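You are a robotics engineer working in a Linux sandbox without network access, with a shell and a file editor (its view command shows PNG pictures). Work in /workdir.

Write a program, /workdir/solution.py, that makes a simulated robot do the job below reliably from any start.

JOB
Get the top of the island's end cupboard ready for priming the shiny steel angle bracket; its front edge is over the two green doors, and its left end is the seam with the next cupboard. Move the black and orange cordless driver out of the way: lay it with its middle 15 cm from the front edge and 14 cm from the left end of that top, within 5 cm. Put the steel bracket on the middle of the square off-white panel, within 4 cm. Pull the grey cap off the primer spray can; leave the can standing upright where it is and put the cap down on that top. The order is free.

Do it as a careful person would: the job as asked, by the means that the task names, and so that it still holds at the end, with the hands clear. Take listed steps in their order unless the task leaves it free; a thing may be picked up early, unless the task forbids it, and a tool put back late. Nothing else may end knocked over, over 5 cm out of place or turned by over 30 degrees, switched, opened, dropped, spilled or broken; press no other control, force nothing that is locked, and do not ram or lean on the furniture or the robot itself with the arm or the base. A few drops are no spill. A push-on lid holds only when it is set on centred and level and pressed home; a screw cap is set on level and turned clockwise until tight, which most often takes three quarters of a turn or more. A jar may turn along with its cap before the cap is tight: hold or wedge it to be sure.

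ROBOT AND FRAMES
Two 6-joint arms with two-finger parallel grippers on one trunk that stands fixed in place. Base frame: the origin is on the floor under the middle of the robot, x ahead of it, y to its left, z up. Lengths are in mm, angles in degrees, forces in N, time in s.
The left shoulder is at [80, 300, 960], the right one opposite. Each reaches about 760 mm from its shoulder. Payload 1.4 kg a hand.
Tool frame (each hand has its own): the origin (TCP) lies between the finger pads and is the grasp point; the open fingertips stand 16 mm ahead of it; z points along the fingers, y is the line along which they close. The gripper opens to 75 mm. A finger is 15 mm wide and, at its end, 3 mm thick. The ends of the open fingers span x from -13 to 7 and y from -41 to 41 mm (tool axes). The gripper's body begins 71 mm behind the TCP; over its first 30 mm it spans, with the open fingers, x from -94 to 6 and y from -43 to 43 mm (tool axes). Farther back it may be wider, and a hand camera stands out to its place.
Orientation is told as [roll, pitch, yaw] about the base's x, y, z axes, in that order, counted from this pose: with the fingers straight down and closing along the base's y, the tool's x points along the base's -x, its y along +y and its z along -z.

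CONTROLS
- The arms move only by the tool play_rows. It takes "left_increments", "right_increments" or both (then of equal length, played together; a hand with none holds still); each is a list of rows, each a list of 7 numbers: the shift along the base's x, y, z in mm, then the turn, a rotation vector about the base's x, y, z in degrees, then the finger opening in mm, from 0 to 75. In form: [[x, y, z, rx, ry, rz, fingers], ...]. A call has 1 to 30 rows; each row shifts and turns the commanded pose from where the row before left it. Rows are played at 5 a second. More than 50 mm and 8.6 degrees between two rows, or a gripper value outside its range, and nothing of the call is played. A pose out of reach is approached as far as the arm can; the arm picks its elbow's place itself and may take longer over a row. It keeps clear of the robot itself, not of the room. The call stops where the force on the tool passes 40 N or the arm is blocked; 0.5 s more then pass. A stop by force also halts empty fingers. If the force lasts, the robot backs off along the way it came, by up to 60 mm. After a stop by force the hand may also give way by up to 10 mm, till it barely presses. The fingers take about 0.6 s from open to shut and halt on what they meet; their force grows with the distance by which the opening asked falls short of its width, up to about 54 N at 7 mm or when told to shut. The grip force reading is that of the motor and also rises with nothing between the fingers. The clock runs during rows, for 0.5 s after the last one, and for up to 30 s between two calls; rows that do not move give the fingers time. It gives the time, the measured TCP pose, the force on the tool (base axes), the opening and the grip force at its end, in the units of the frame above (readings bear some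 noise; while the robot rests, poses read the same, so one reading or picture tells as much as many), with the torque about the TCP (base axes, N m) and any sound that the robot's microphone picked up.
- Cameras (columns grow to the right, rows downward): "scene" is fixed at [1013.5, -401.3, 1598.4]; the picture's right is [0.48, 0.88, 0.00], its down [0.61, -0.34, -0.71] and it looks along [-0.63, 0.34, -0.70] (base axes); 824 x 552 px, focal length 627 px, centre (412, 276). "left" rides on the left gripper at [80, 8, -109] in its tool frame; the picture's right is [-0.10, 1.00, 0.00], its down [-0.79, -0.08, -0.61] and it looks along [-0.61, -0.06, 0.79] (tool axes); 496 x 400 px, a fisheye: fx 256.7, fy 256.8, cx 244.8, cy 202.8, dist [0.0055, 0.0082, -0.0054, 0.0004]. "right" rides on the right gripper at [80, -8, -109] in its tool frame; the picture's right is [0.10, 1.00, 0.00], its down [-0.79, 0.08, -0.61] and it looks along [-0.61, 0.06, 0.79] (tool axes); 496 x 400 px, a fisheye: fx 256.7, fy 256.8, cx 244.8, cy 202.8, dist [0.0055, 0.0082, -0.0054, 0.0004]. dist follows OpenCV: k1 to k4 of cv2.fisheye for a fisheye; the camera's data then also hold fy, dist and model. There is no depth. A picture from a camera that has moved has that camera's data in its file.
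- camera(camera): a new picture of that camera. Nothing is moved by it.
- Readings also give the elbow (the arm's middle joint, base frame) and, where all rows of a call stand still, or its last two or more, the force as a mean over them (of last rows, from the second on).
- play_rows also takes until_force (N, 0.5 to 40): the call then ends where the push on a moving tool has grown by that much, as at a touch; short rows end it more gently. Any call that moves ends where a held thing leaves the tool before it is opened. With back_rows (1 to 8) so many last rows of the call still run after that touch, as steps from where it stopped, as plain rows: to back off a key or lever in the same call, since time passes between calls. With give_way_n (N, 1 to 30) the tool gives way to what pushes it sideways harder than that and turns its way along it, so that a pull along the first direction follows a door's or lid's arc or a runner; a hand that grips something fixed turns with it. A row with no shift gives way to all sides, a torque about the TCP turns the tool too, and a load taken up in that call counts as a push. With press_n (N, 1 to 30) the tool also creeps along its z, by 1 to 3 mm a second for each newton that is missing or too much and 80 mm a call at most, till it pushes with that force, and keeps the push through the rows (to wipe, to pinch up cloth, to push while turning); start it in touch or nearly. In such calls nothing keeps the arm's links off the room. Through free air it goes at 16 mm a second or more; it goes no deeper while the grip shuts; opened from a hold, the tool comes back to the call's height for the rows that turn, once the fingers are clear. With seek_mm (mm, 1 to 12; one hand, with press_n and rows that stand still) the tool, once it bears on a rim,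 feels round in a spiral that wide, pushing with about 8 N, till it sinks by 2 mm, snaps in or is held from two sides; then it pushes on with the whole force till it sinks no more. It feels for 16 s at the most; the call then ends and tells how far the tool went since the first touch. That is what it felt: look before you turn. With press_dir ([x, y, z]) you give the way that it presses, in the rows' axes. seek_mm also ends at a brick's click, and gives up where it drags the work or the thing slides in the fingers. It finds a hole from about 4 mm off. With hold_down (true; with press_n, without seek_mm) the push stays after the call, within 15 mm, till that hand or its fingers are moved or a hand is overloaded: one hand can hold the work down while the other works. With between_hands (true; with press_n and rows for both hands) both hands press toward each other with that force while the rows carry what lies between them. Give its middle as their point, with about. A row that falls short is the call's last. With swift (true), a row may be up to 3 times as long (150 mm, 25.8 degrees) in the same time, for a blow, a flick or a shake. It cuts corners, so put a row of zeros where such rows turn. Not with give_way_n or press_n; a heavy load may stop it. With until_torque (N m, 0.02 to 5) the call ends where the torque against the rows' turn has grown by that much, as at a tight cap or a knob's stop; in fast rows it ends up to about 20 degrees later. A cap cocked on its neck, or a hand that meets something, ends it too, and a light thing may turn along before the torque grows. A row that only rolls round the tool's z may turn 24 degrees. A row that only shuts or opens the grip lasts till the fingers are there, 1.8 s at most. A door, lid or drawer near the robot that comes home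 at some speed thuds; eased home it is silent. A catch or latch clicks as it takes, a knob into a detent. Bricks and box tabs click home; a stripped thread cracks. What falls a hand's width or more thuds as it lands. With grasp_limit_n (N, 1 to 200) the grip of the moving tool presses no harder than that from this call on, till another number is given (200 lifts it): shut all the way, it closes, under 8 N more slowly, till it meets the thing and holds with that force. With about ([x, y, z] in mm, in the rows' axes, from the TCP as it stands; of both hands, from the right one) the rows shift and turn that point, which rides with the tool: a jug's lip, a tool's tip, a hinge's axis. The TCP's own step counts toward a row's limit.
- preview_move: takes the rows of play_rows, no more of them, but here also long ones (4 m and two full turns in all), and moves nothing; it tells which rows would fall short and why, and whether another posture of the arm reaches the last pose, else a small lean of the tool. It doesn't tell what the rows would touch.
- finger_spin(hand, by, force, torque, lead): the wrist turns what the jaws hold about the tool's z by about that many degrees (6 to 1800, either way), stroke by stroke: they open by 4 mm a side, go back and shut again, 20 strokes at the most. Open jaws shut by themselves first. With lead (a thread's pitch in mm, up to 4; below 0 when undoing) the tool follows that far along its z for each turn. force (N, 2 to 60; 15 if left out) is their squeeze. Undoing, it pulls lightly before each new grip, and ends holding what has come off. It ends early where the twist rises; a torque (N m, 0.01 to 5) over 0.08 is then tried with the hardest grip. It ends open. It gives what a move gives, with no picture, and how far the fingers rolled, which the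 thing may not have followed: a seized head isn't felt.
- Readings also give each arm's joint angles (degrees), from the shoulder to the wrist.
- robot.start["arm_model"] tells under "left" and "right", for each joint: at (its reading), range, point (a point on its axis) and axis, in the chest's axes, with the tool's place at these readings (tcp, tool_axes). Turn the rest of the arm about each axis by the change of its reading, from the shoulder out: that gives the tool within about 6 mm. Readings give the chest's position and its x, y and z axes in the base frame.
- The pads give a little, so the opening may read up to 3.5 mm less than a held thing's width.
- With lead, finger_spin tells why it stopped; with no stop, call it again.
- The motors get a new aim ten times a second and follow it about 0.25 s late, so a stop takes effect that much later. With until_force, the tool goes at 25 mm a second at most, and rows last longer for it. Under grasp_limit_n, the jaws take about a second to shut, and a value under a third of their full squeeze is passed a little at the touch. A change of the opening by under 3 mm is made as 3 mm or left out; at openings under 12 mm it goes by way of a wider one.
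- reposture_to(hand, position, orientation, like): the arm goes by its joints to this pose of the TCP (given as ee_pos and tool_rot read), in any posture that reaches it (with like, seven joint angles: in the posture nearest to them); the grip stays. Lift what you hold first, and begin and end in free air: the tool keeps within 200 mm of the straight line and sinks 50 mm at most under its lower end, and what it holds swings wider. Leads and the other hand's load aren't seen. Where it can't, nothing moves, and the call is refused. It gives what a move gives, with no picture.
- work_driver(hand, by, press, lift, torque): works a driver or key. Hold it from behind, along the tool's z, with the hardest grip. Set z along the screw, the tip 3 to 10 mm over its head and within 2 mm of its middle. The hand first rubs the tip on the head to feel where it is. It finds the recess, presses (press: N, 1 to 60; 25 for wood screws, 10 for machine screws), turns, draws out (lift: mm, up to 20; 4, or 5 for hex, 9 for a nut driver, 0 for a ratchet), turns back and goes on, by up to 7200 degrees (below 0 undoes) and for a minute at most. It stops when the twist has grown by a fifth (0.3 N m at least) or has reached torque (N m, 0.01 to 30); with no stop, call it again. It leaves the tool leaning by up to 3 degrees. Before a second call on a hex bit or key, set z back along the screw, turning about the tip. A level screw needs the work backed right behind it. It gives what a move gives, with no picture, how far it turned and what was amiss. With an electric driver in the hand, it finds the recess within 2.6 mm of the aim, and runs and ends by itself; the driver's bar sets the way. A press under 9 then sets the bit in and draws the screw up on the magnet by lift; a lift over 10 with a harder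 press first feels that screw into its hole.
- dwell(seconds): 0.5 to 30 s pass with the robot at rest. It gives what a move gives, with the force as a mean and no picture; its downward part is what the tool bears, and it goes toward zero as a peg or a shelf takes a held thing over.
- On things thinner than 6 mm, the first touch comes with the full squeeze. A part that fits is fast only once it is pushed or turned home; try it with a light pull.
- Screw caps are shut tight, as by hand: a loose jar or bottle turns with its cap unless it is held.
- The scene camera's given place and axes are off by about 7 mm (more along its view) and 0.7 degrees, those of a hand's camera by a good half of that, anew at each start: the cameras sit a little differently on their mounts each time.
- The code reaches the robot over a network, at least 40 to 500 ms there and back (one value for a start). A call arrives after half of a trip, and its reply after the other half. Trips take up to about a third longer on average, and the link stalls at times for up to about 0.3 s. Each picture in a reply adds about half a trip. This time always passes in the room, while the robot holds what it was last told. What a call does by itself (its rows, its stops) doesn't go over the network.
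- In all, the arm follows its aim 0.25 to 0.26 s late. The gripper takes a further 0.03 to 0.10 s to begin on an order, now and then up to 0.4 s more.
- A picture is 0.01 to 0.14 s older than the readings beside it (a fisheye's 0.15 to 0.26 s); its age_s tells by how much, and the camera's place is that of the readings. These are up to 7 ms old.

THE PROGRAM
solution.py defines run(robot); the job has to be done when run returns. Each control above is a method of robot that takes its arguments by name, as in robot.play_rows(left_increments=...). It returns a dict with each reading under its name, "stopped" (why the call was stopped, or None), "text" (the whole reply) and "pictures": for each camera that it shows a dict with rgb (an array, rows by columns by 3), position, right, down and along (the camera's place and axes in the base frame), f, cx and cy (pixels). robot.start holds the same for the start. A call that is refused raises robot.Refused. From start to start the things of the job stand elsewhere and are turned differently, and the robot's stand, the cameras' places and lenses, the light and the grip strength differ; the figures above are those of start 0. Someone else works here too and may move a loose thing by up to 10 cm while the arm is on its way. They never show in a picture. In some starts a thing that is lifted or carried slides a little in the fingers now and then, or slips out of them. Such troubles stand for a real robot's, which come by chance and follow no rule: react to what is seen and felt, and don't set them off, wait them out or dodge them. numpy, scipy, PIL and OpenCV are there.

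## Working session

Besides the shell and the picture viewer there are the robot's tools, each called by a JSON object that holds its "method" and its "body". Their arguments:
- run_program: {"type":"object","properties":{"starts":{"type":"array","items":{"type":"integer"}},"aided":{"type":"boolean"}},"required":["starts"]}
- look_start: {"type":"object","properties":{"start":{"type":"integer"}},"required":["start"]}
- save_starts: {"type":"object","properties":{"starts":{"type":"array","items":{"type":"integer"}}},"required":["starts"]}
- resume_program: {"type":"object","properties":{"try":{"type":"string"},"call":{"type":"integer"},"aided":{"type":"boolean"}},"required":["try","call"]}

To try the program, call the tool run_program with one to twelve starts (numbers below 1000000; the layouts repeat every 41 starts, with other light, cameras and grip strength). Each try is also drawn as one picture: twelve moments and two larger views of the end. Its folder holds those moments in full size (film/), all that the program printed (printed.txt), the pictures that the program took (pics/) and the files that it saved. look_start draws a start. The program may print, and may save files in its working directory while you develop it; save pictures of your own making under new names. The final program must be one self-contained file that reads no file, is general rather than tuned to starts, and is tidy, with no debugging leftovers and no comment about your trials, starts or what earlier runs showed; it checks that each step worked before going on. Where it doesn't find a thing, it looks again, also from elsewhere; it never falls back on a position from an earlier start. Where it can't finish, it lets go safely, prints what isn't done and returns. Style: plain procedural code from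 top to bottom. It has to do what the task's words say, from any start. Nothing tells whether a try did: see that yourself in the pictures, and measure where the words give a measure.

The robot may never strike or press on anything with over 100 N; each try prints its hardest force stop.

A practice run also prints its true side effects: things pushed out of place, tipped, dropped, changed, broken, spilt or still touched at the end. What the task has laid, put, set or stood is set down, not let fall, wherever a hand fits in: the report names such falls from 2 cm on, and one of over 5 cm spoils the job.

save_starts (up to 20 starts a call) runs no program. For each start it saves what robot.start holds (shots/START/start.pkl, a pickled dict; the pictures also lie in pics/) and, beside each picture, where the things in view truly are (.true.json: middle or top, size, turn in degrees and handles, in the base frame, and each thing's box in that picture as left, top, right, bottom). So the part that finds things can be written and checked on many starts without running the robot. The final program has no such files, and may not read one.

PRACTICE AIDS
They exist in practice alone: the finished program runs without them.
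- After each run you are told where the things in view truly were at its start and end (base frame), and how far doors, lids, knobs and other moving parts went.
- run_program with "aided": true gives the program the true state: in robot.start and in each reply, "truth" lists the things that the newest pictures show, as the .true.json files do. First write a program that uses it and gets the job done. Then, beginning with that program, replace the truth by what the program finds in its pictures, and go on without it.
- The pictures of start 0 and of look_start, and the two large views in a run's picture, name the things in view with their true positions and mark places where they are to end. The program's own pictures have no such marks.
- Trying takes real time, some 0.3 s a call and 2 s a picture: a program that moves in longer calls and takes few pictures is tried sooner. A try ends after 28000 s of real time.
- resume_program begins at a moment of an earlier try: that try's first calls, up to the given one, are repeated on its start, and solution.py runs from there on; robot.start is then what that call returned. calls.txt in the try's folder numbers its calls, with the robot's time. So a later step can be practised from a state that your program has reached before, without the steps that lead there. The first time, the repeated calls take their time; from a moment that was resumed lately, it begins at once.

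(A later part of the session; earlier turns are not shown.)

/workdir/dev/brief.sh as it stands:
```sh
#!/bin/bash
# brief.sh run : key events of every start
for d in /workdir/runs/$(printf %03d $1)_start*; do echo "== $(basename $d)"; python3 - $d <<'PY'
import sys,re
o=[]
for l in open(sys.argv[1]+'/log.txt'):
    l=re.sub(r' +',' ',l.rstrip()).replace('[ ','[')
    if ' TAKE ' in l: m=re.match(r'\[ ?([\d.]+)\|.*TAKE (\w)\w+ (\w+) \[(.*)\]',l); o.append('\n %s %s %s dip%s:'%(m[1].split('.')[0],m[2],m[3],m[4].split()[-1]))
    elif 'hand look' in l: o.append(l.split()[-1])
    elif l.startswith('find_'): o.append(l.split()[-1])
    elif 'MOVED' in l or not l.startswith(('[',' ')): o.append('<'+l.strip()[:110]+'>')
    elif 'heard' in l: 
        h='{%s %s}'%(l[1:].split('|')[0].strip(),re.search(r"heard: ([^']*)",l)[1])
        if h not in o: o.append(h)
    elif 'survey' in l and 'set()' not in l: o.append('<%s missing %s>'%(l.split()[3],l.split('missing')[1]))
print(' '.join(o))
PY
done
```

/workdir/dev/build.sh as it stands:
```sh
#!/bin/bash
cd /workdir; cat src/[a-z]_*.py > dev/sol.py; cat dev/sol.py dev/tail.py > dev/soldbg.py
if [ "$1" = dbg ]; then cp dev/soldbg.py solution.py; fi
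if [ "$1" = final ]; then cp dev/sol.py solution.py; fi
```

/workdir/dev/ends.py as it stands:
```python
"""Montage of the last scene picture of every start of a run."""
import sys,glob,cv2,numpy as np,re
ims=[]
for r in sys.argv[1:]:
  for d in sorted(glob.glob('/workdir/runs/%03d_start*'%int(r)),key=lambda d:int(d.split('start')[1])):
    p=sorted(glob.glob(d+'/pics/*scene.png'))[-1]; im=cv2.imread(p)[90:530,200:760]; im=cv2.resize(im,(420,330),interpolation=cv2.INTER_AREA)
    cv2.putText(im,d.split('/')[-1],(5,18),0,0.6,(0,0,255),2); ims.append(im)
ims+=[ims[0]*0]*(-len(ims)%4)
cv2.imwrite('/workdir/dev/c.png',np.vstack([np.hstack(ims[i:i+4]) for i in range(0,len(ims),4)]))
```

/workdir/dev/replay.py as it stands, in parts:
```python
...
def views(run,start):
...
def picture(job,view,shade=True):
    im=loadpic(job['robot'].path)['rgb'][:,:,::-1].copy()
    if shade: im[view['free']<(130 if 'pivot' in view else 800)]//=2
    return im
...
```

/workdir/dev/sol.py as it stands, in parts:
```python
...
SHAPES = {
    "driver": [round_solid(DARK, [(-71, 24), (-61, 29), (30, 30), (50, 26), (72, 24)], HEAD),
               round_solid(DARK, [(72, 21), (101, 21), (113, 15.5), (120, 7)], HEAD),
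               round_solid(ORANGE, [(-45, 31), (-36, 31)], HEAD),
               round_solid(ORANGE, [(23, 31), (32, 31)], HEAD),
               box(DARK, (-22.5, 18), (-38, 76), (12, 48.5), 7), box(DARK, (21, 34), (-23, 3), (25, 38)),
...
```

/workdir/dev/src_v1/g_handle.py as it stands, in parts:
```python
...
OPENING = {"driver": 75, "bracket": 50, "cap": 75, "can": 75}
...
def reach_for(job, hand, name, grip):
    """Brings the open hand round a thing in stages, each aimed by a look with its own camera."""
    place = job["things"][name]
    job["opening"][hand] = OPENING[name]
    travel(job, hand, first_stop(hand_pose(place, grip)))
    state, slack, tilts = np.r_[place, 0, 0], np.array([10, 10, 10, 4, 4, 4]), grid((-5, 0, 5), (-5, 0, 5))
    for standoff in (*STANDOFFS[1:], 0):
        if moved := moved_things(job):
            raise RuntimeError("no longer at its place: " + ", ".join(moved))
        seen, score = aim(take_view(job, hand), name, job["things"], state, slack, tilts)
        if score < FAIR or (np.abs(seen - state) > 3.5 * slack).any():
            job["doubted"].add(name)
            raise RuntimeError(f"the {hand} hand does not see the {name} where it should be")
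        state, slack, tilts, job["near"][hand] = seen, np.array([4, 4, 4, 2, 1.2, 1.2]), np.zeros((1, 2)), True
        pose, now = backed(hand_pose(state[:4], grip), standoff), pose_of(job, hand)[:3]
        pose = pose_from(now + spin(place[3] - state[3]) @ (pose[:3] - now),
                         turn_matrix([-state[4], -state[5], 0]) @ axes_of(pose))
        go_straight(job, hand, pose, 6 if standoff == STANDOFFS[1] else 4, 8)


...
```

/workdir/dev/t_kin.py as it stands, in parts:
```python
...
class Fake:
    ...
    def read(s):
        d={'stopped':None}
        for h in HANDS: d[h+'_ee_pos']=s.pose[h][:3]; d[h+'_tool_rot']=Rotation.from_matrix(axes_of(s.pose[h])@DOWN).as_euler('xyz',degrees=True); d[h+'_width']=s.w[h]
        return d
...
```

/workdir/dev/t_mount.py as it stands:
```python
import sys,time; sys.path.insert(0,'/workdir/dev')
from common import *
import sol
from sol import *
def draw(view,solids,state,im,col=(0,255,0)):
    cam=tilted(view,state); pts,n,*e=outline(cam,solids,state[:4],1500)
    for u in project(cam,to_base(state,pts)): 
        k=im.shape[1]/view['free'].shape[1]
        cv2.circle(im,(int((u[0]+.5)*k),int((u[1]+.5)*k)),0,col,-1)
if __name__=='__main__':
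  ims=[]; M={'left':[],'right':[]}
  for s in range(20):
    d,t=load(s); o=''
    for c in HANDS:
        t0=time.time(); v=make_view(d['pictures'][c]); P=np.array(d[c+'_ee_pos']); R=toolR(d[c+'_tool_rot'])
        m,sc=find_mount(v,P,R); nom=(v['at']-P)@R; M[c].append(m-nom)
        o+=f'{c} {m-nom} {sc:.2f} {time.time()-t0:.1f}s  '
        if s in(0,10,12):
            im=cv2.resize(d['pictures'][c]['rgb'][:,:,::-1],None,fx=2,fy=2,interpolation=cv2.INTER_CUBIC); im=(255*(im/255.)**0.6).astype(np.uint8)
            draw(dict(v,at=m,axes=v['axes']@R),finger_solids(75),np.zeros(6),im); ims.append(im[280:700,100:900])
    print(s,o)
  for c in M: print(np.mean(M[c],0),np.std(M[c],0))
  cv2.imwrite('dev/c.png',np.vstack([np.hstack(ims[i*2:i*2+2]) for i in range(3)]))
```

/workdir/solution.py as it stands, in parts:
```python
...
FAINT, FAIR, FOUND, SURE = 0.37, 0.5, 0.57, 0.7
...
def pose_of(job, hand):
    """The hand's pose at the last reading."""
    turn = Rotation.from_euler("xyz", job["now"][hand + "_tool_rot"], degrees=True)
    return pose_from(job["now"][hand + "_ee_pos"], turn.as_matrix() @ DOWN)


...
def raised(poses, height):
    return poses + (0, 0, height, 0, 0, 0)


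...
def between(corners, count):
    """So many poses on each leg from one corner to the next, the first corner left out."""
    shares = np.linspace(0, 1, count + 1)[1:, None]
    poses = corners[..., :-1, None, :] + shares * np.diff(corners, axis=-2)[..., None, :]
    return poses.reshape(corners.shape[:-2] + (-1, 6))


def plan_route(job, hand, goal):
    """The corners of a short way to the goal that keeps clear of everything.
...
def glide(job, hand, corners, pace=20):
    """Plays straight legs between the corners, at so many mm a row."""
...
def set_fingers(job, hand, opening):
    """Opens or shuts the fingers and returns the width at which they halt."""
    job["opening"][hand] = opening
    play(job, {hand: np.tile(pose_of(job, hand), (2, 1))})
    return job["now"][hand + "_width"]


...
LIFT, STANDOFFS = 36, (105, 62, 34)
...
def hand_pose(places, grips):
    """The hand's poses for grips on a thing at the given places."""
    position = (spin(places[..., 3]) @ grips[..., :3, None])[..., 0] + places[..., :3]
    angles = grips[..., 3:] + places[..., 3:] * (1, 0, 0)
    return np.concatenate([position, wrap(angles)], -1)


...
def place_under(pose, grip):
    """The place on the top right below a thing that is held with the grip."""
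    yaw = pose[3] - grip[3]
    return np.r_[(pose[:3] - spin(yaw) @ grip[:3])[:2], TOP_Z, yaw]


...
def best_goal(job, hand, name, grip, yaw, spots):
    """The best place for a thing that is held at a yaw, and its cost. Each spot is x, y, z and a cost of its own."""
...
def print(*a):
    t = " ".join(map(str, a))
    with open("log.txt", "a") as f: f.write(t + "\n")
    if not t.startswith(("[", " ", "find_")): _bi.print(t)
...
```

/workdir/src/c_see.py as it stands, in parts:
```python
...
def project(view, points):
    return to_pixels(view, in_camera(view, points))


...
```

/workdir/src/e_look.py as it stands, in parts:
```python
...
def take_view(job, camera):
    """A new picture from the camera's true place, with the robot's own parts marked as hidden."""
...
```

```bash
cd /workdir; grep -l "left the tool" runs/*/printed.txt; grep -c "not properly" runs/*/printed.txt | grep -v ':0'; dev/build.sh dbg; cat >> solution.py <<'EOF'
_lay = lay; _dropped = set()
def lay(job, hand, find_spots):
    name, grip = job["gripped"][hand], job["grips"][hand]
    if name not in _dropped and name == "bracket":
        _dropped.add(name)
        goal = best_goal(job, hand, name, grip, place_under(pose_of(job, hand), grip)[3], find_spots(job))[0]
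        route = between(plan_route(job, hand, raised(hand_pose(goal, grip), LIFT)), 5)
        glide(job, hand, [pose_of(job, hand), *route[:int(abs(job["now"]["clock"]) * 10) % 13 + 3]], 12)
        print("test drop of", name, "at", pose_of(job, hand))
        set_fingers(job, hand, 8); set_fingers(job, hand, 0)
        raise RuntimeError("slipped")
    _lay(job, hand, find_spots)
EOF
```

```text
runs/020_start3/printed.txt
runs/024_start26/printed.txt
```

{"method": "run_program", "body": {"starts": [23,26,27,22,4,9,11,16]}}

```text
start 23: the program ran to its end; ended at 431 s after 177 calls; force stops 0; side effects: none; picture: runs/025_start23/film.png
truly, at the start (base frame, mm): cordless driver middle [389.0, 55.0, 903.0], turned -18.0 degrees; island end cupboard top top [450.0, -43.0, 870.0], turned -90.0 degrees; steel bracket middle [350.0, -200.0, 895.0], turned -90.0 degrees; primed panel middle [493.0, -230.0, 879.0], turned 176.0 degrees; spray can middle [553.0, 11.0, 959.0], turned 68.0 degrees; tool battery middle [437.0, 163.0, 908.0], turned -18.0 degrees; battery one release catch middle [491.0, 143.0, 907.0], turned to -0.0 degrees (shut 0.0, open 12.0); cordless driver trigger middle [413.0, 37.0, 902.0], slid to -0.0 (shut 0.0, open 9.0); cordless driver direction switch middle [329.0, -24.0, 899.0], slid to 0.0 (shut 0.0, open 14.0); lid middle [553.0, 11.0, 1043.0], turned 68.0 degrees; cordless driver chuck middle [462.0, -28.0, 900.0], turned to 0.0 degrees (shut 0.0, open 360.0)
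truly, at the end (base frame, mm): cordless driver middle [442.0, 229.0, 903.0], turned -11.0 degrees; island end cupboard top top [450.0, -43.0, 870.0], turned -90.0 degrees; steel bracket middle [485.0, -232.0, 913.0], turned -97.0 degrees; primed panel middle [493.0, -230.0, 879.0], turned 176.0 degrees; spray can middle [557.0, 13.0, 959.0], turned 68.0 degrees; tool battery middle [477.0, 341.0, 908.0], turned -11.0 degrees
truly, parts that move: battery one release catch turns from 0 (shut) to 12 (open) degrees: -0 at the start, -0 to -0 on the way, -0 at the end; cordless driver trigger slides from 0 (shut) to 9 (open) mm: -0 at the start, -0 to -0 on the way, -0 at the end; cordless driver direction switch slides from 0 (shut) to 14 (open) mm: 0 at the start, 0 to 0 on the way, 0 at the end; cordless driver chuck turns from 0 (shut) to 360 (open) degrees: 0 at the start, 0 to 0.4 on the way, 0.4 at the end; island inner door turns from 0 (shut) to 100 (open) degrees: 0 at the start, 0 to 0 on the way, 0 at the end; island end door turns from 0 (shut) to 100 (open) degrees: 0 at the start, 0 to 0 on the way, 0 at the end
test drop of bracket at [ 416.3 -149.   957.7   -2.3   -3.    50.4]
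slipped
the right hand does not see the bracket where it should be
the right hand does not see the bracket where it should be
not found: bracket
all done

start 26: the program ran to its end; ended at 374 s after 148 calls; force stops 0; side effects: none; picture: runs/025_start26/film.png
truly, at the start (base frame, mm): cordless driver middle [389.0, 55.0, 903.0], turned -18.0 degrees; island end cupboard top top [450.0, -43.0, 870.0], turned -90.0 degrees; steel bracket middle [350.0, -200.0, 895.0], turned -90.0 degrees; primed panel middle [514.0, -257.0, 879.0], turned -5.0 degrees; spray can middle [555.0, -9.0, 959.0], turned 123.0 degrees; tool battery middle [437.0, 163.0, 908.0], turned -18.0 degrees; battery one release catch middle [491.0, 143.0, 907.0], turned to -0.0 degrees (shut 0.0, open 12.0); cordless driver trigger middle [413.0, 37.0, 902.0], slid to -0.0 (shut 0.0, open 9.0); cordless driver direction switch middle [329.0, -24.0, 899.0], slid to 0.0 (shut 0.0, open 14.0); cordless driver chuck middle [462.0, -28.0, 900.0], turned to 0.0 degrees (shut 0.0, open 360.0); lid middle [555.0, -9.0, 1043.0], turned 123.0 degrees
truly, at the end (base frame, mm): cordless driver middle [432.0, 218.0, 903.0], turned -13.0 degrees; island end cupboard top top [450.0, -43.0, 870.0], turned -90.0 degrees; steel bracket middle [521.0, -255.0, 913.0], turned -84.0 degrees; primed panel middle [514.0, -257.0, 879.0], turned -5.0 degrees; spray can middle [558.0, -9.0, 959.0], turned 120.0 degrees; tool battery middle [471.0, 329.0, 908.0], turned -13.0 degrees
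truly, parts that move: battery one release catch turns from 0 (shut) to 12 (open) degrees: -0 at the start, -0 to -0 on the way, -0 at the end; cordless driver trigger slides from 0 (shut) to 9 (open) mm: -0 at the start, -0 to -0 on the way, -0 at the end; cordless driver direction switch slides from 0 (shut) to 14 (open) mm: 0 at the start, 0 to 0 on the way, 0 at the end; cordless driver chuck turns from 0 (shut) to 360 (open) degrees: 0 at the start, -0.7 to 0 on the way, -0.7 at the end; island inner door turns from 0 (shut) to 100 (open) degrees: 0 at the start, 0 to 0 on the way, 0 at the end; island end door turns from 0 (shut) to 100 (open) degrees: 0 at the start, 0 to 0 on the way, 0 at the end
no longer at its place: bracket
test drop of bracket at [ 371.4 -346.   954.8    0.8    2.4   47.2]
slipped
all done

start 27: the program ran to its end; ended at 342 s after 143 calls; force stops 0; side effects: none; picture: runs/025_start27/film.png
truly, at the start (base frame, mm): cordless driver middle [389.0, 105.0, 903.0], turned -18.0 degrees; island end cupboard top top [450.0, 7.0, 870.0], turned -90.0 degrees; steel bracket middle [344.0, -174.0, 895.0], turned -98.0 degrees; primed panel middle [533.0, -215.0, 879.0], turned 6.0 degrees; spray can middle [577.0, -30.0, 959.0], turned 91.0 degrees; tool battery middle [437.0, 213.0, 908.0], turned -18.0 degrees; battery one release catch middle [491.0, 193.0, 907.0], turned to -0.0 degrees (shut 0.0, open 12.0); cordless driver trigger middle [413.0, 87.0, 902.0], slid to -0.0 (shut 0.0, open 9.0); cordless driver direction switch middle [329.0, 26.0, 899.0], slid to 0.0 (shut 0.0, open 14.0); cordless driver chuck middle [462.0, 22.0, 900.0], turned to 0.0 degrees (shut 0.0, open 360.0); lid middle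 [577.0, -30.0, 1043.0], turned 91.0 degrees
truly, at the end (base frame, mm): cordless driver middle [437.0, 270.0, 903.0], turned -14.0 degrees; island end cupboard top top [450.0, 7.0, 870.0], turned -90.0 degrees; steel bracket middle [532.0, -216.0, 913.0], turned -102.0 degrees; primed panel middle [534.0, -214.0, 879.0], turned 5.0 degrees; spray can middle [578.0, -32.0, 959.0], turned 91.0 degrees; lid middle [384.0, -368.0, 895.0], turned 51.0 degrees; tool battery middle [478.0, 380.0, 908.0], turned -14.0 degrees
truly, parts that move: battery one release catch turns from 0 (shut) to 12 (open) degrees: -0 at the start, -0 to -0 on the way, -0 at the end; cordless driver trigger slides from 0 (shut) to 9 (open) mm: -0 at the start, -0 to -0 on the way, -0 at the end; cordless driver direction switch slides from 0 (shut) to 14 (open) mm: 0 at the start, 0 to 0 on the way, 0 at the end; cordless driver chuck turns from 0 (shut) to 360 (open) degrees: 0 at the start, 0 to 0.1 on the way, 0 at the end; island inner door turns from 0 (shut) to 100 (open) degrees: 0 at the start, 0 to 0 on the way, 0 at the end; island end door turns from 0 (shut) to 100 (open) degrees: 0 at the start, 0 to 0 on the way, 0 at the end
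test drop of bracket at [ 429.5 -253.5  951.9   -4.5    1.1   52.9]
slipped
all done

start 22: the program ran to its end; ended at 340 s after 139 calls; force stops 0; side effects: none; picture: runs/025_start22/film.png
truly, at the start (base frame, mm): cordless driver middle [389.0, 55.0, 903.0], turned -18.0 degrees; island end cupboard top top [450.0, -43.0, 870.0], turned -90.0 degrees; steel bracket middle [358.0, -180.0, 895.0], turned -85.0 degrees; primed panel middle [508.0, -293.0, 879.0], turned -1.0 degrees; spray can middle [577.0, 37.0, 959.0], turned -73.0 degrees; tool battery middle [437.0, 163.0, 908.0], turned -18.0 degrees; battery one release catch middle [491.0, 143.0, 907.0], turned to -0.0 degrees (shut 0.0, open 12.0); cordless driver trigger middle [413.0, 37.0, 902.0], slid to -0.0 (shut 0.0, open 9.0); cordless driver direction switch middle [329.0, -24.0, 899.0], slid to 0.0 (shut 0.0, open 14.0); lid middle [577.0, 37.0, 1043.0], turned -73.0 degrees; cordless driver chuck middle [462.0, -28.0, 900.0], turned to 0.0 degrees (shut 0.0, open 360.0)
truly, at the end (base frame, mm): cordless driver middle [438.0, 225.0, 903.0], turned -13.0 degrees; island end cupboard top top [450.0, -43.0, 870.0], turned -90.0 degrees; steel bracket middle [514.0, -291.0, 913.0], turned -77.0 degrees; primed panel middle [508.0, -293.0, 879.0], turned 0.0 degrees; spray can middle [579.0, 38.0, 959.0], turned -73.0 degrees; tool battery middle [477.0, 337.0, 908.0], turned -13.0 degrees
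truly, parts that move: battery one release catch turns from 0 (shut) to 12 (open) degrees: -0 at the start, -0 to -0 on the way, -0 at the end; cordless driver trigger slides from 0 (shut) to 9 (open) mm: -0 at the start, -0 to -0 on the way, -0 at the end; cordless driver direction switch slides from 0 (shut) to 14 (open) mm: 0 at the start, 0 to 0 on the way, 0 at the end; cordless driver chuck turns from 0 (shut) to 360 (open) degrees: 0 at the start, 0 to 0.1 on the way, 0.1 at the end; island inner door turns from 0 (shut) to 100 (open) degrees: 0 at the start, 0 to 0 on the way, 0 at the end; island end door turns from 0 (shut) to 100 (open) degrees: 0 at the start, 0 to 0 on the way, 0 at the end
test drop of bracket at [ 488.6 -330.6  959.3    5.3    0.    50.4]
slipped
all done

start 4: the program ran to its end; ended at 395 s after 149 calls; force stops 0; side effects: none; picture: runs/025_start4/film.png
truly, at the start (base frame, mm): cordless driver middle [389.0, 55.0, 903.0], turned -18.0 degrees; island end cupboard top top [450.0, -43.0, 870.0], turned -90.0 degrees; steel bracket middle [350.0, -200.0, 895.0], turned -90.0 degrees; primed panel middle [517.0, -274.0, 879.0], turned 91.0 degrees; spray can middle [527.0, -120.0, 959.0], turned -85.0 degrees; tool battery middle [437.0, 163.0, 908.0], turned -18.0 degrees; battery one release catch middle [491.0, 143.0, 907.0], turned to -0.0 degrees (shut 0.0, open 12.0); cordless driver trigger middle [413.0, 37.0, 902.0], slid to -0.0 (shut 0.0, open 9.0); cordless driver direction switch middle [329.0, -24.0, 899.0], slid to 0.0 (shut 0.0, open 14.0); cordless driver chuck middle [462.0, -28.0, 900.0], turned to 0.0 degrees (shut 0.0, open 360.0)
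truly, at the end (base frame, mm): cordless driver middle [441.0, 223.0, 903.0], turned -14.0 degrees; island end cupboard top top [450.0, -43.0, 870.0], turned -90.0 degrees; steel bracket middle [522.0, -274.0, 913.0], turned -78.0 degrees; primed panel middle [517.0, -274.0, 879.0], turned 91.0 degrees; spray can middle [530.0, -122.0, 959.0], turned -86.0 degrees; tool battery middle [482.0, 333.0, 908.0], turned -14.0 degrees
truly, parts that move: battery one release catch turns from 0 (shut) to 12 (open) degrees: -0 at the start, -0 to -0 on the way, -0 at the end; cordless driver trigger slides from 0 (shut) to 9 (open) mm: -0 at the start, -0 to -0 on the way, -0 at the end; cordless driver direction switch slides from 0 (shut) to 14 (open) mm: 0 at the start, 0 to 0 on the way, 0 at the end; cordless driver chuck turns from 0 (shut) to 360 (open) degrees: 0 at the start, 0 to 0.4 on the way, 0.4 at the end; island inner door turns from 0 (shut) to 100 (open) degrees: 0 at the start, 0 to 0 on the way, 0 at the end; island end door turns from 0 (shut) to 100 (open) degrees: 0 at the start, 0 to 0 on the way, 0 at the end
test drop of bracket at [ 498.6 -314.6  958.     3.4    2.8   49.2]
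slipped
all done

start 9: the program ran to its end; ended at 379 s after 144 calls; force stops 0; side effects: none; picture: runs/025_start9/film.png
truly, at the start (base frame, mm): cordless driver middle [389.0, 55.0, 903.0], turned -18.0 degrees; island end cupboard top top [450.0, -43.0, 870.0], turned -90.0 degrees; steel bracket middle [359.0, -145.0, 895.0], turned -25.0 degrees; primed panel middle [492.0, -311.0, 879.0], turned -179.0 degrees; spray can middle [535.0, -117.0, 959.0], turned -55.0 degrees; tool battery middle [437.0, 163.0, 908.0], turned -18.0 degrees; battery one release catch middle [491.0, 143.0, 907.0], turned to -0.0 degrees (shut 0.0, open 12.0); cordless driver trigger middle [413.0, 37.0, 902.0], slid to -0.0 (shut 0.0, open 9.0); cordless driver direction switch middle [329.0, -24.0, 899.0], slid to 0.0 (shut 0.0, open 14.0); cordless driver chuck middle [462.0, -28.0, 900.0], turned to 0.0 degrees (shut 0.0, open 360.0)
truly, at the end (base frame, mm): cordless driver middle [432.0, 219.0, 903.0], turned -14.0 degrees; island end cupboard top top [450.0, -43.0, 870.0], turned -90.0 degrees; steel bracket middle [492.0, -311.0, 913.0], turned -30.0 degrees; primed panel middle [492.0, -311.0, 879.0], turned -179.0 degrees; spray can middle [537.0, -119.0, 959.0], turned -54.0 degrees; tool battery middle [472.0, 330.0, 908.0], turned -14.0 degrees
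truly, parts that move: battery one release catch turns from 0 (shut) to 12 (open) degrees: -0 at the start, -0 to -0 on the way, -0 at the end; cordless driver trigger slides from 0 (shut) to 9 (open) mm: -0 at the start, -0 to -0 on the way, -0 at the end; cordless driver direction switch slides from 0 (shut) to 14 (open) mm: 0 at the start, 0 to 0 on the way, 0 at the end; cordless driver chuck turns from 0 (shut) to 360 (open) degrees: 0 at the start, -0.3 to 0 on the way, -0.3 at the end; island inner door turns from 0 (shut) to 100 (open) degrees: 0 at the start, 0 to 0 on the way, 0 at the end; island end door turns from 0 (shut) to 100 (open) degrees: 0 at the start, 0 to 0 on the way, 0 at the end
test drop of bracket at [ 462.9 -270.6  960.4   67.1   -3.6   49.4]
slipped
all done

start 11: the program ran to its end; ended at 350 s after 147 calls; force stops 0; side effects: none; picture: runs/025_start11/film.png
truly, at the start (base frame, mm): cordless driver middle [389.0, 105.0, 903.0], turned -18.0 degrees; island end cupboard top top [450.0, 7.0, 870.0], turned -90.0 degrees; steel bracket middle [345.0, -169.0, 895.0], turned 92.0 degrees; primed panel middle [515.0, -209.0, 879.0], turned -7.0 degrees; spray can middle [574.0, -22.0, 959.0], turned 163.0 degrees; tool battery middle [437.0, 213.0, 908.0], turned -18.0 degrees; battery one release catch middle [491.0, 193.0, 907.0], turned to -0.0 degrees (shut 0.0, open 12.0); cordless driver trigger middle [413.0, 87.0, 902.0], slid to -0.0 (shut 0.0, open 9.0); cordless driver direction switch middle [329.0, 26.0, 899.0], slid to 0.0 (shut 0.0, open 14.0); cordless driver chuck middle [462.0, 22.0, 900.0], turned to 0.0 degrees (shut 0.0, open 360.0); lid middle [574.0, -22.0, 1043.0], turned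 163.0 degrees
truly, at the end (base frame, mm): cordless driver middle [441.0, 276.0, 903.0], turned -14.0 degrees; island end cupboard top top [450.0, 7.0, 870.0], turned -90.0 degrees; steel bracket middle [518.0, -206.0, 913.0], turned 90.0 degrees; primed panel middle [515.0, -209.0, 879.0], turned -7.0 degrees; spray can middle [576.0, -22.0, 959.0], turned 166.0 degrees; lid middle [364.0, -335.0, 895.0], turned 122.0 degrees; tool battery middle [482.0, 386.0, 908.0], turned -14.0 degrees; cordless driver direction switch middle [387.0, 193.0, 899.0], slid to 0.0 (shut 0.0, open 14.0)
truly, parts that move: battery one release catch turns from 0 (shut) to 12 (open) degrees: -0 at the start, -0 to -0 on the way, -0 at the end; cordless driver trigger slides from 0 (shut) to 9 (open) mm: -0 at the start, -0 to -0 on the way, -0 at the end; cordless driver direction switch slides from 0 (shut) to 14 (open) mm: 0 at the start, 0 to 0 on the way, 0 at the end; cordless driver chuck turns from 0 (shut) to 360 (open) degrees: 0 at the start, 0 to 0.1 on the way, 0.1 at the end; island inner door turns from 0 (shut) to 100 (open) degrees: 0 at the start, 0 to 0 on the way, 0 at the end; island end door turns from 0 (shut) to 100 (open) degrees: 0 at the start, 0 to 0 on the way, 0 at the end
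test drop of bracket at [ 365.8 -111.5  950.3    5.4   -0.7   48.5]
slipped
all done

start 16: the program ran to its end; ended at 320 s after 138 calls; force stops 0; side effects: none; picture: runs/025_start16/film.png
truly, at the start (base frame, mm): cordless driver middle [389.0, 105.0, 903.0], turned -18.0 degrees; island end cupboard top top [450.0, 7.0, 870.0], turned -90.0 degrees; steel bracket middle [350.0, -150.0, 895.0], turned -90.0 degrees; primed panel middle [508.0, -247.0, 879.0], turned -76.0 degrees; spray can middle [551.0, 73.0, 959.0], turned 160.0 degrees; tool battery middle [437.0, 213.0, 908.0], turned -18.0 degrees; battery one release catch middle [491.0, 193.0, 907.0], turned to -0.0 degrees (shut 0.0, open 12.0); cordless driver trigger middle [413.0, 87.0, 902.0], slid to -0.0 (shut 0.0, open 9.0); cordless driver direction switch middle [329.0, 26.0, 899.0], slid to 0.0 (shut 0.0, open 14.0); lid middle [551.0, 73.0, 1043.0], turned 160.0 degrees; cordless driver chuck middle [462.0, 22.0, 900.0], turned to 0.0 degrees (shut 0.0, open 360.0)
truly, at the end (base frame, mm): cordless driver middle [439.0, 277.0, 903.0], turned -14.0 degrees; island end cupboard top top [450.0, 7.0, 870.0], turned -90.0 degrees; steel bracket middle [512.0, -246.0, 913.0], turned -88.0 degrees; primed panel middle [508.0, -247.0, 879.0], turned -76.0 degrees; spray can middle [554.0, 75.0, 959.0], turned 160.0 degrees; tool battery middle [480.0, 388.0, 908.0], turned -14.0 degrees; cordless driver direction switch middle [384.0, 195.0, 899.0], slid to 0.0 (shut 0.0, open 14.0)
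truly, parts that move: battery one release catch turns from 0 (shut) to 12 (open) degrees: -0 at the start, -0 to -0 on the way, -0 at the end; cordless driver trigger slides from 0 (shut) to 9 (open) mm: -0 at the start, -0 to -0 on the way, -0 at the end; cordless driver direction switch slides from 0 (shut) to 14 (open) mm: 0 at the start, 0 to 0 on the way, 0 at the end; cordless driver chuck turns from 0 (shut) to 360 (open) degrees: 0 at the start, -0.3 to 0.1 on the way, -0.3 at the end; island inner door turns from 0 (shut) to 100 (open) degrees: 0 at the start, 0 to 0 on the way, 0 at the end; island end door turns from 0 (shut) to 100 (open) degrees: 0 at the start, 0 to 0 on the way, 0 at the end
test drop of bracket at [ 497.5 -182.7  956.9    0.2   -2.2   52.3]
slipped
all done
```

```bash
cd /workdir; dev/brief.sh 25 | grep -E "==|bracket" | cut -c1-330; python3 dev/ends.py 25
```

```text
== 025_start11
 230 r bracket dip50.: 0.76 0.73 0.74 <test drop of bracket at [365.8 -111.5 950.3 5.4 -0.7 48.5]> <slipped> 0.82 
 280 r bracket dip50.: 0.73 0.70 0.72 0.85 <all done>
== 025_start16
 212 r bracket dip50.: 0.83 0.81 0.80 <test drop of bracket at [497.5 -182.7 956.9 0.2 -2.2 52.3]> <slipped> 
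 264 r bracket dip50.: 0.71 0.71 0.69 <all done>
== 025_start22
 228 r bracket dip50.: 0.83 0.80 0.77 <test drop of bracket at [488.6 -330.6 959.3 5.3 0. 50.4]> <slipped> 
 279 r bracket dip50.: 0.77 0.74 0.73 <all done>
== 025_start23
 220 r bracket dip50.: 0.87 0.85 0.86 <test drop of bracket at [416.3 -149. 957.7 -2.3 -3. 50.4]> <slipped> 
 264 r bracket dip70.: 0.52 0.49 <the right hand does not see the bracket where it should be> 
 290 r bracket dip70.: 0.51 0.50 <the right hand does not see the bracket where it should be> <49 missing  {'bracket'}> <50 missing  {'bracket'}> <51 missing  {'bracket'}> <52 missing  {'bracket'}> <53 missing  {'bracket'}> <not found: bracket> 
 377 r bracket dip70.: 0.51 0.51 0.53 <all done>
== 025_start26
 242 r bracket dip50.: 0.90 <MOVED 32 ['bracket']> <no longer at its place: bracket> 
 267 r bracket dip50.: 0.89 0.88 0.86 <test drop of bracket at [371.4 -346. 954.8 0.8 2.4 47.2]> <slipped> 
 313 r bracket dip50.: 0.87 0.84 0.82 <all done>
== 025_start27
 233 r bracket dip50.: 0.91 0.89 0.86 <test drop of bracket at [429.5 -253.5 951.9 -4.5 1.1 52.9]> <slipped> 0.83 
 279 r bracket dip50.: 0.54 0.52 0.52 0.83 <all done>
== 025_start4
 268 r bracket dip50.: 0.87 0.86 0.86 <test drop of bracket at [498.6 -314.6 958. 3.4 2.8 49.2]> <slipped> 0.82 
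 324 r bracket dip50.: 0.76 0.73 0.73 0.82 <all done>
== 025_start9
 250 r bracket dip50.: 0.88 0.89 0.86 <test drop of bracket at [462.9 -270.6 960.4 67.1 -3.6 49.4]> <slipped> 
 312 r bracket dip50.: 0.74 0.75 0.77 <all done>
```

View /workdir/dev/c.png

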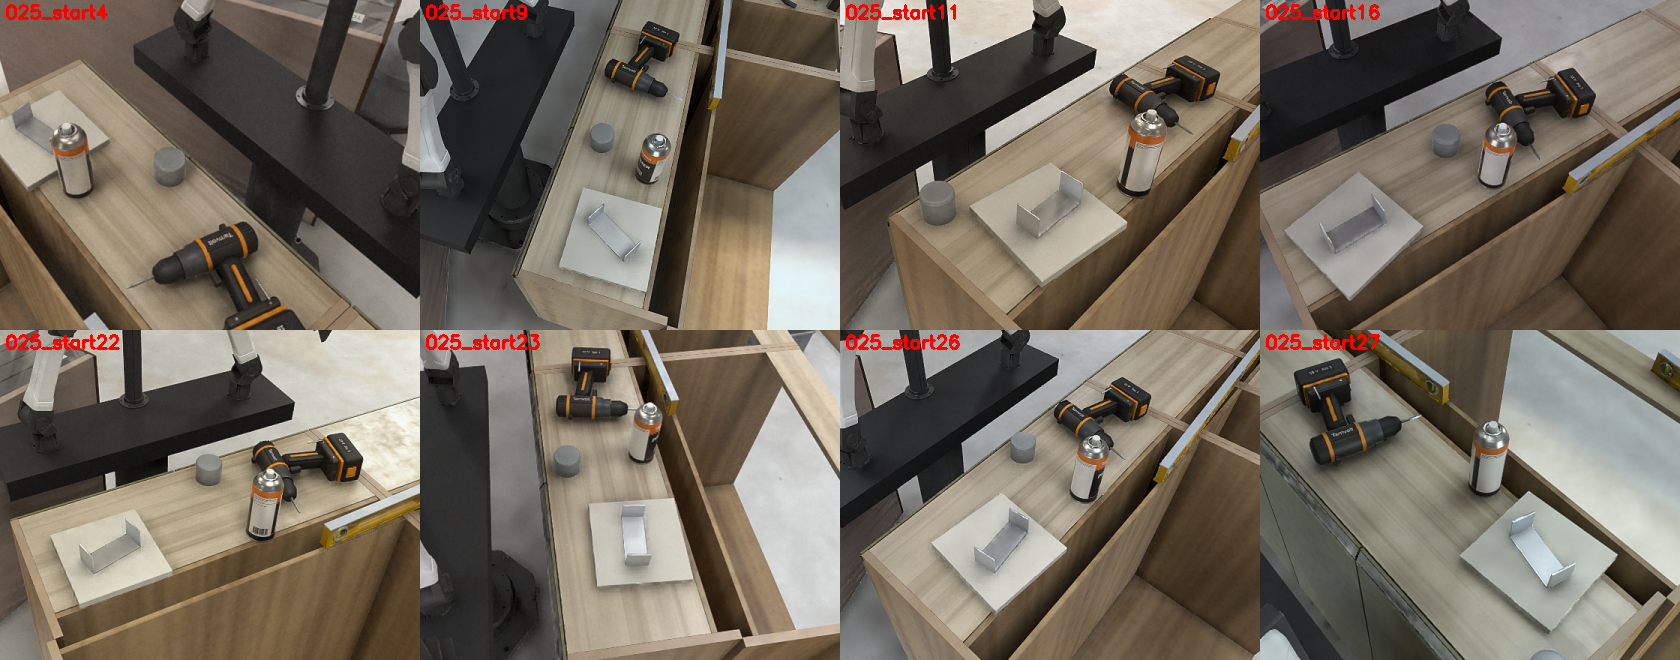

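```bash
cd /workdir/dev; cat > t_tilt.py <<'EOF'
from replay import *
ims=[]
for run,start,ns in ((25,23,None),(25,27,None)):
    V=views(run,start); log=open(f'/workdir/runs/025_start{start}/log.txt').read().split('slipped')[1]
    import re
    looks=re.findall(r'hand look (\d+) bracket \[([^\]]*)\].* ([\d.]+)\n',log)
    print(start,[(l[0],l[2]) for l in looks]); print(re.findall(r"'bracket': \[[^\]]*\]",log))
    n0=int(looks[0][0]); cam,job=V[n0-2]; v=take_view(job,'scene'); im=picture(job,v,False); c=project(v,np.array([[430,-220,890.]]))[0].astype(int)
    ims.append(cv2.resize(im[c[1]-80:c[1]+80,c[0]-99:c[0]+99],(496,400)))
    for l in (looks[0],looks[-1]):
        cam,job=V[int(l[0])]; v=take_view(job,cam); im=picture(job,v,False); st=np.array(l[1].split(),float); draw(v,SHAPES['bracket'],st,im,(0,255,0)); ims.append(cv2.resize(im,(496,400)))
cv2.imwrite('c2.png',np.vstack([np.hstack(ims[:3]),np.hstack(ims[3:])]))
EOF
python3 t_tilt.py; grep -n "def draw" -A10 t_mount.py
```

```text
23 [('39', '0.52'), ('41', '0.49'), ('45', '0.51'), ('47', '0.50'), ('57', '0.51'), ('59', '0.51'), ('61', '0.53')]
["'bracket': [370.0, -201.0, 870.0, 86.0]", "'bracket': [370.0, -201.0, 870.0, 85.0]", "'bracket': [370.0, -201.0, 870.0, 85.0]", "'bracket': [370.0, -201.0, 870.0, 85.0]", "'bracket': [370.0, -201.0, 870.0, 85.0]", "'bracket': [370.0, -201.0, 870.0, 85.0]", "'bracket': [370.0, -201.0, 870.0, 85.0]", "'bracket': [370.0, -201.0, 870.0, 86.0]", "'bracket': [483.0, -232.0, 888.0, 83.0]"]
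27 [('43', '0.54'), ('45', '0.52'), ('47', '0.52')]
["'bracket': [418.0, -174.0, 870.0, 81.0]", "'bracket': [525.0, -203.0, 888.0, 78.0]"]
5:def draw(view,solids,state,im,col=(0,255,0)):
6-    cam=tilted(view,state); pts,n,*e=outline(cam,solids,state[:4],1500)
7-    for u in project(cam,to_base(state,pts)): 
8-        k=im.shape[1]/view['free'].shape[1]
9-        cv2.circle(im,(int((u[0]+.5)*k),int((u[1]+.5)*k)),0,col,-1)
10-if __name__=='__main__':
11-  ims=[]; M={'left':[],'right':[]}
12-  for s in range(20):
13-    d,t=load(s); o=''
14-    for c in HANDS:
15-        t0=time.time(); v=make_view(d['pictures'][c]); P=np.array(d[c+'_ee_pos']); R=toolR(d[c+'_tool_rot'])
```

View /workdir/dev/c2.png

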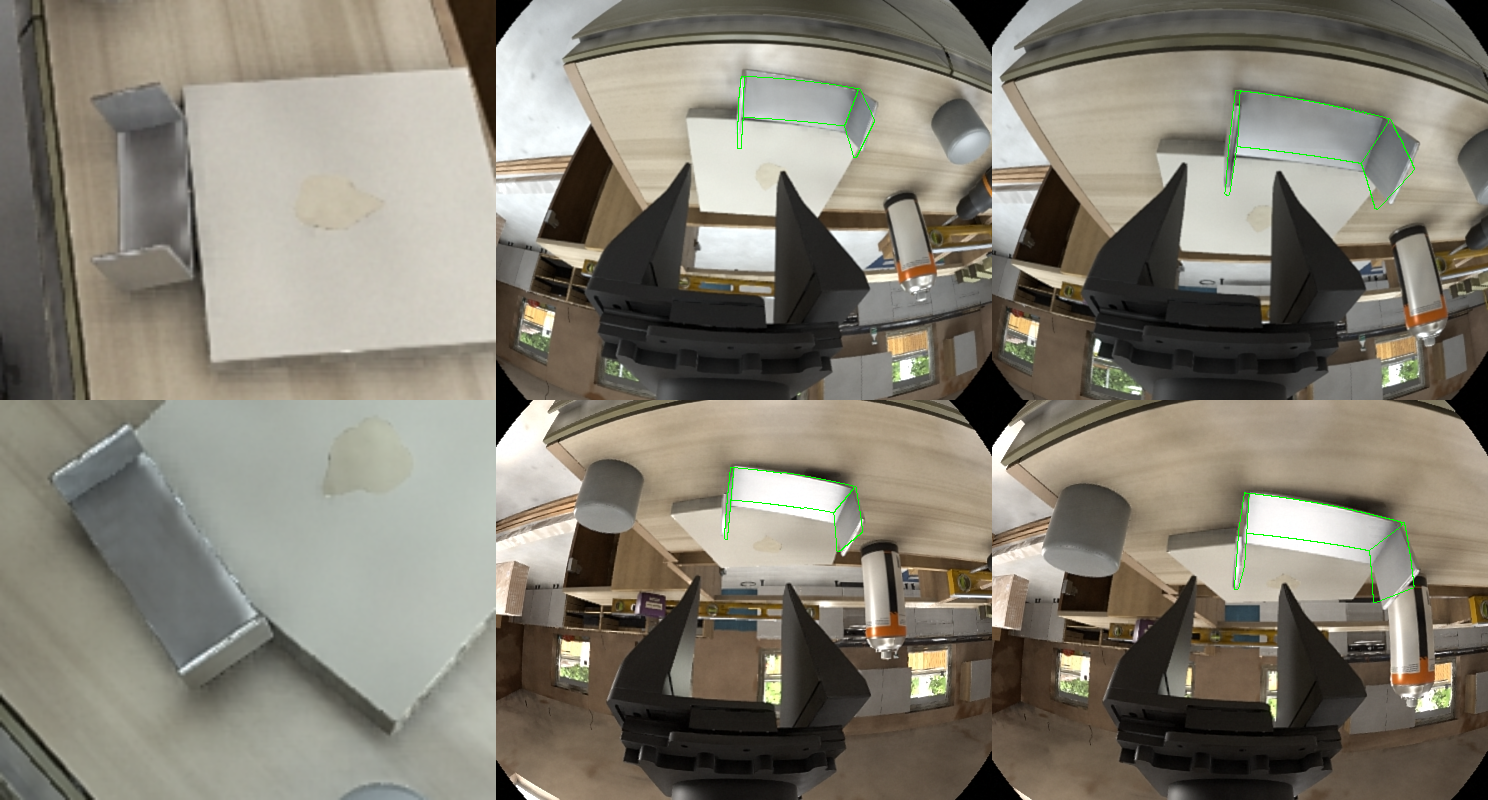

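```bash
cd /workdir; python3 - <<'EOF'
def sub(f,a,b):
    s=open(f).read(); assert s.count(a)==1,(f,a,s.count(a)); open(f,'w').write(s.replace(a,b))
sub('src/g_handle.py','''    place = job["things"][name]
    job["opening"][hand] = OPENING[name]
''','''    place = job["things"][name]
    least = FAIR - 0.08 * (name in job["fallen"])  # what has fallen may lean on something
    job["opening"][hand] = OPENING[name]
''')
sub('src/g_handle.py','        if score < FAIR or (np.abs(seen - state)','        if score < least or (np.abs(seen - state)')
EOF
dev/build.sh final; diff dev/final_v1.py solution.py; awk 'length>120{print FNR": "length}' solution.py; grep -nE "open\(|pickle|truth|_dropped" solution.py; python3 -B -c "import solution"; md5sum solution.py
```

```text
175c175
< FAINT, FAIR, FOUND, SURE = 0.37, 0.5, 0.57, 0.7
---
> GONE, FAINT, FAIR, FOUND, SURE = 0.3, 0.37, 0.5, 0.57, 0.7
626c626
< NEARBY = grid(range(-18, 19, 3), range(-18, 19, 3), [0])
---
> CLOSE_BY, NEARBY = (grid(range(-most, most + 1, 3), range(-most, most + 1, 3), [0]) for most in (6, 18))
684c684
<     if last is not None and not doubted:
---
>     if last is not None and not doubted and name not in job["fallen"]:
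738,739c738,739
<             state, score = locate(view, name, place[:3], NEARBY, [place[3]])
<             if score < FAINT or (score > FAIR and np.linalg.norm(state[:2] - place[:2]) > 14):
---
>             state, score = locate(view, name, place[:3], CLOSE_BY, [place[3]])
>             if score < GONE or np.linalg.norm(state[:2] - place[:2]) > 14:
933a934
>     least = FAIR - 0.08 * (name in job["fallen"])  # what has fallen may lean on something
941c942
<         if score < FAIR or (np.abs(seen - state) > 3.5 * slack).any():
---
>         if score < least or (np.abs(seen - state) > 3.5 * slack).any():
1047c1048
< MOST_TRIES, MOST_ROUNDS = 6, 25
---
> MOST_TRIES, MOST_ROUNDS = 8, 30
681d249d8b85a5e1215c418fe07c394a  solution.py
```

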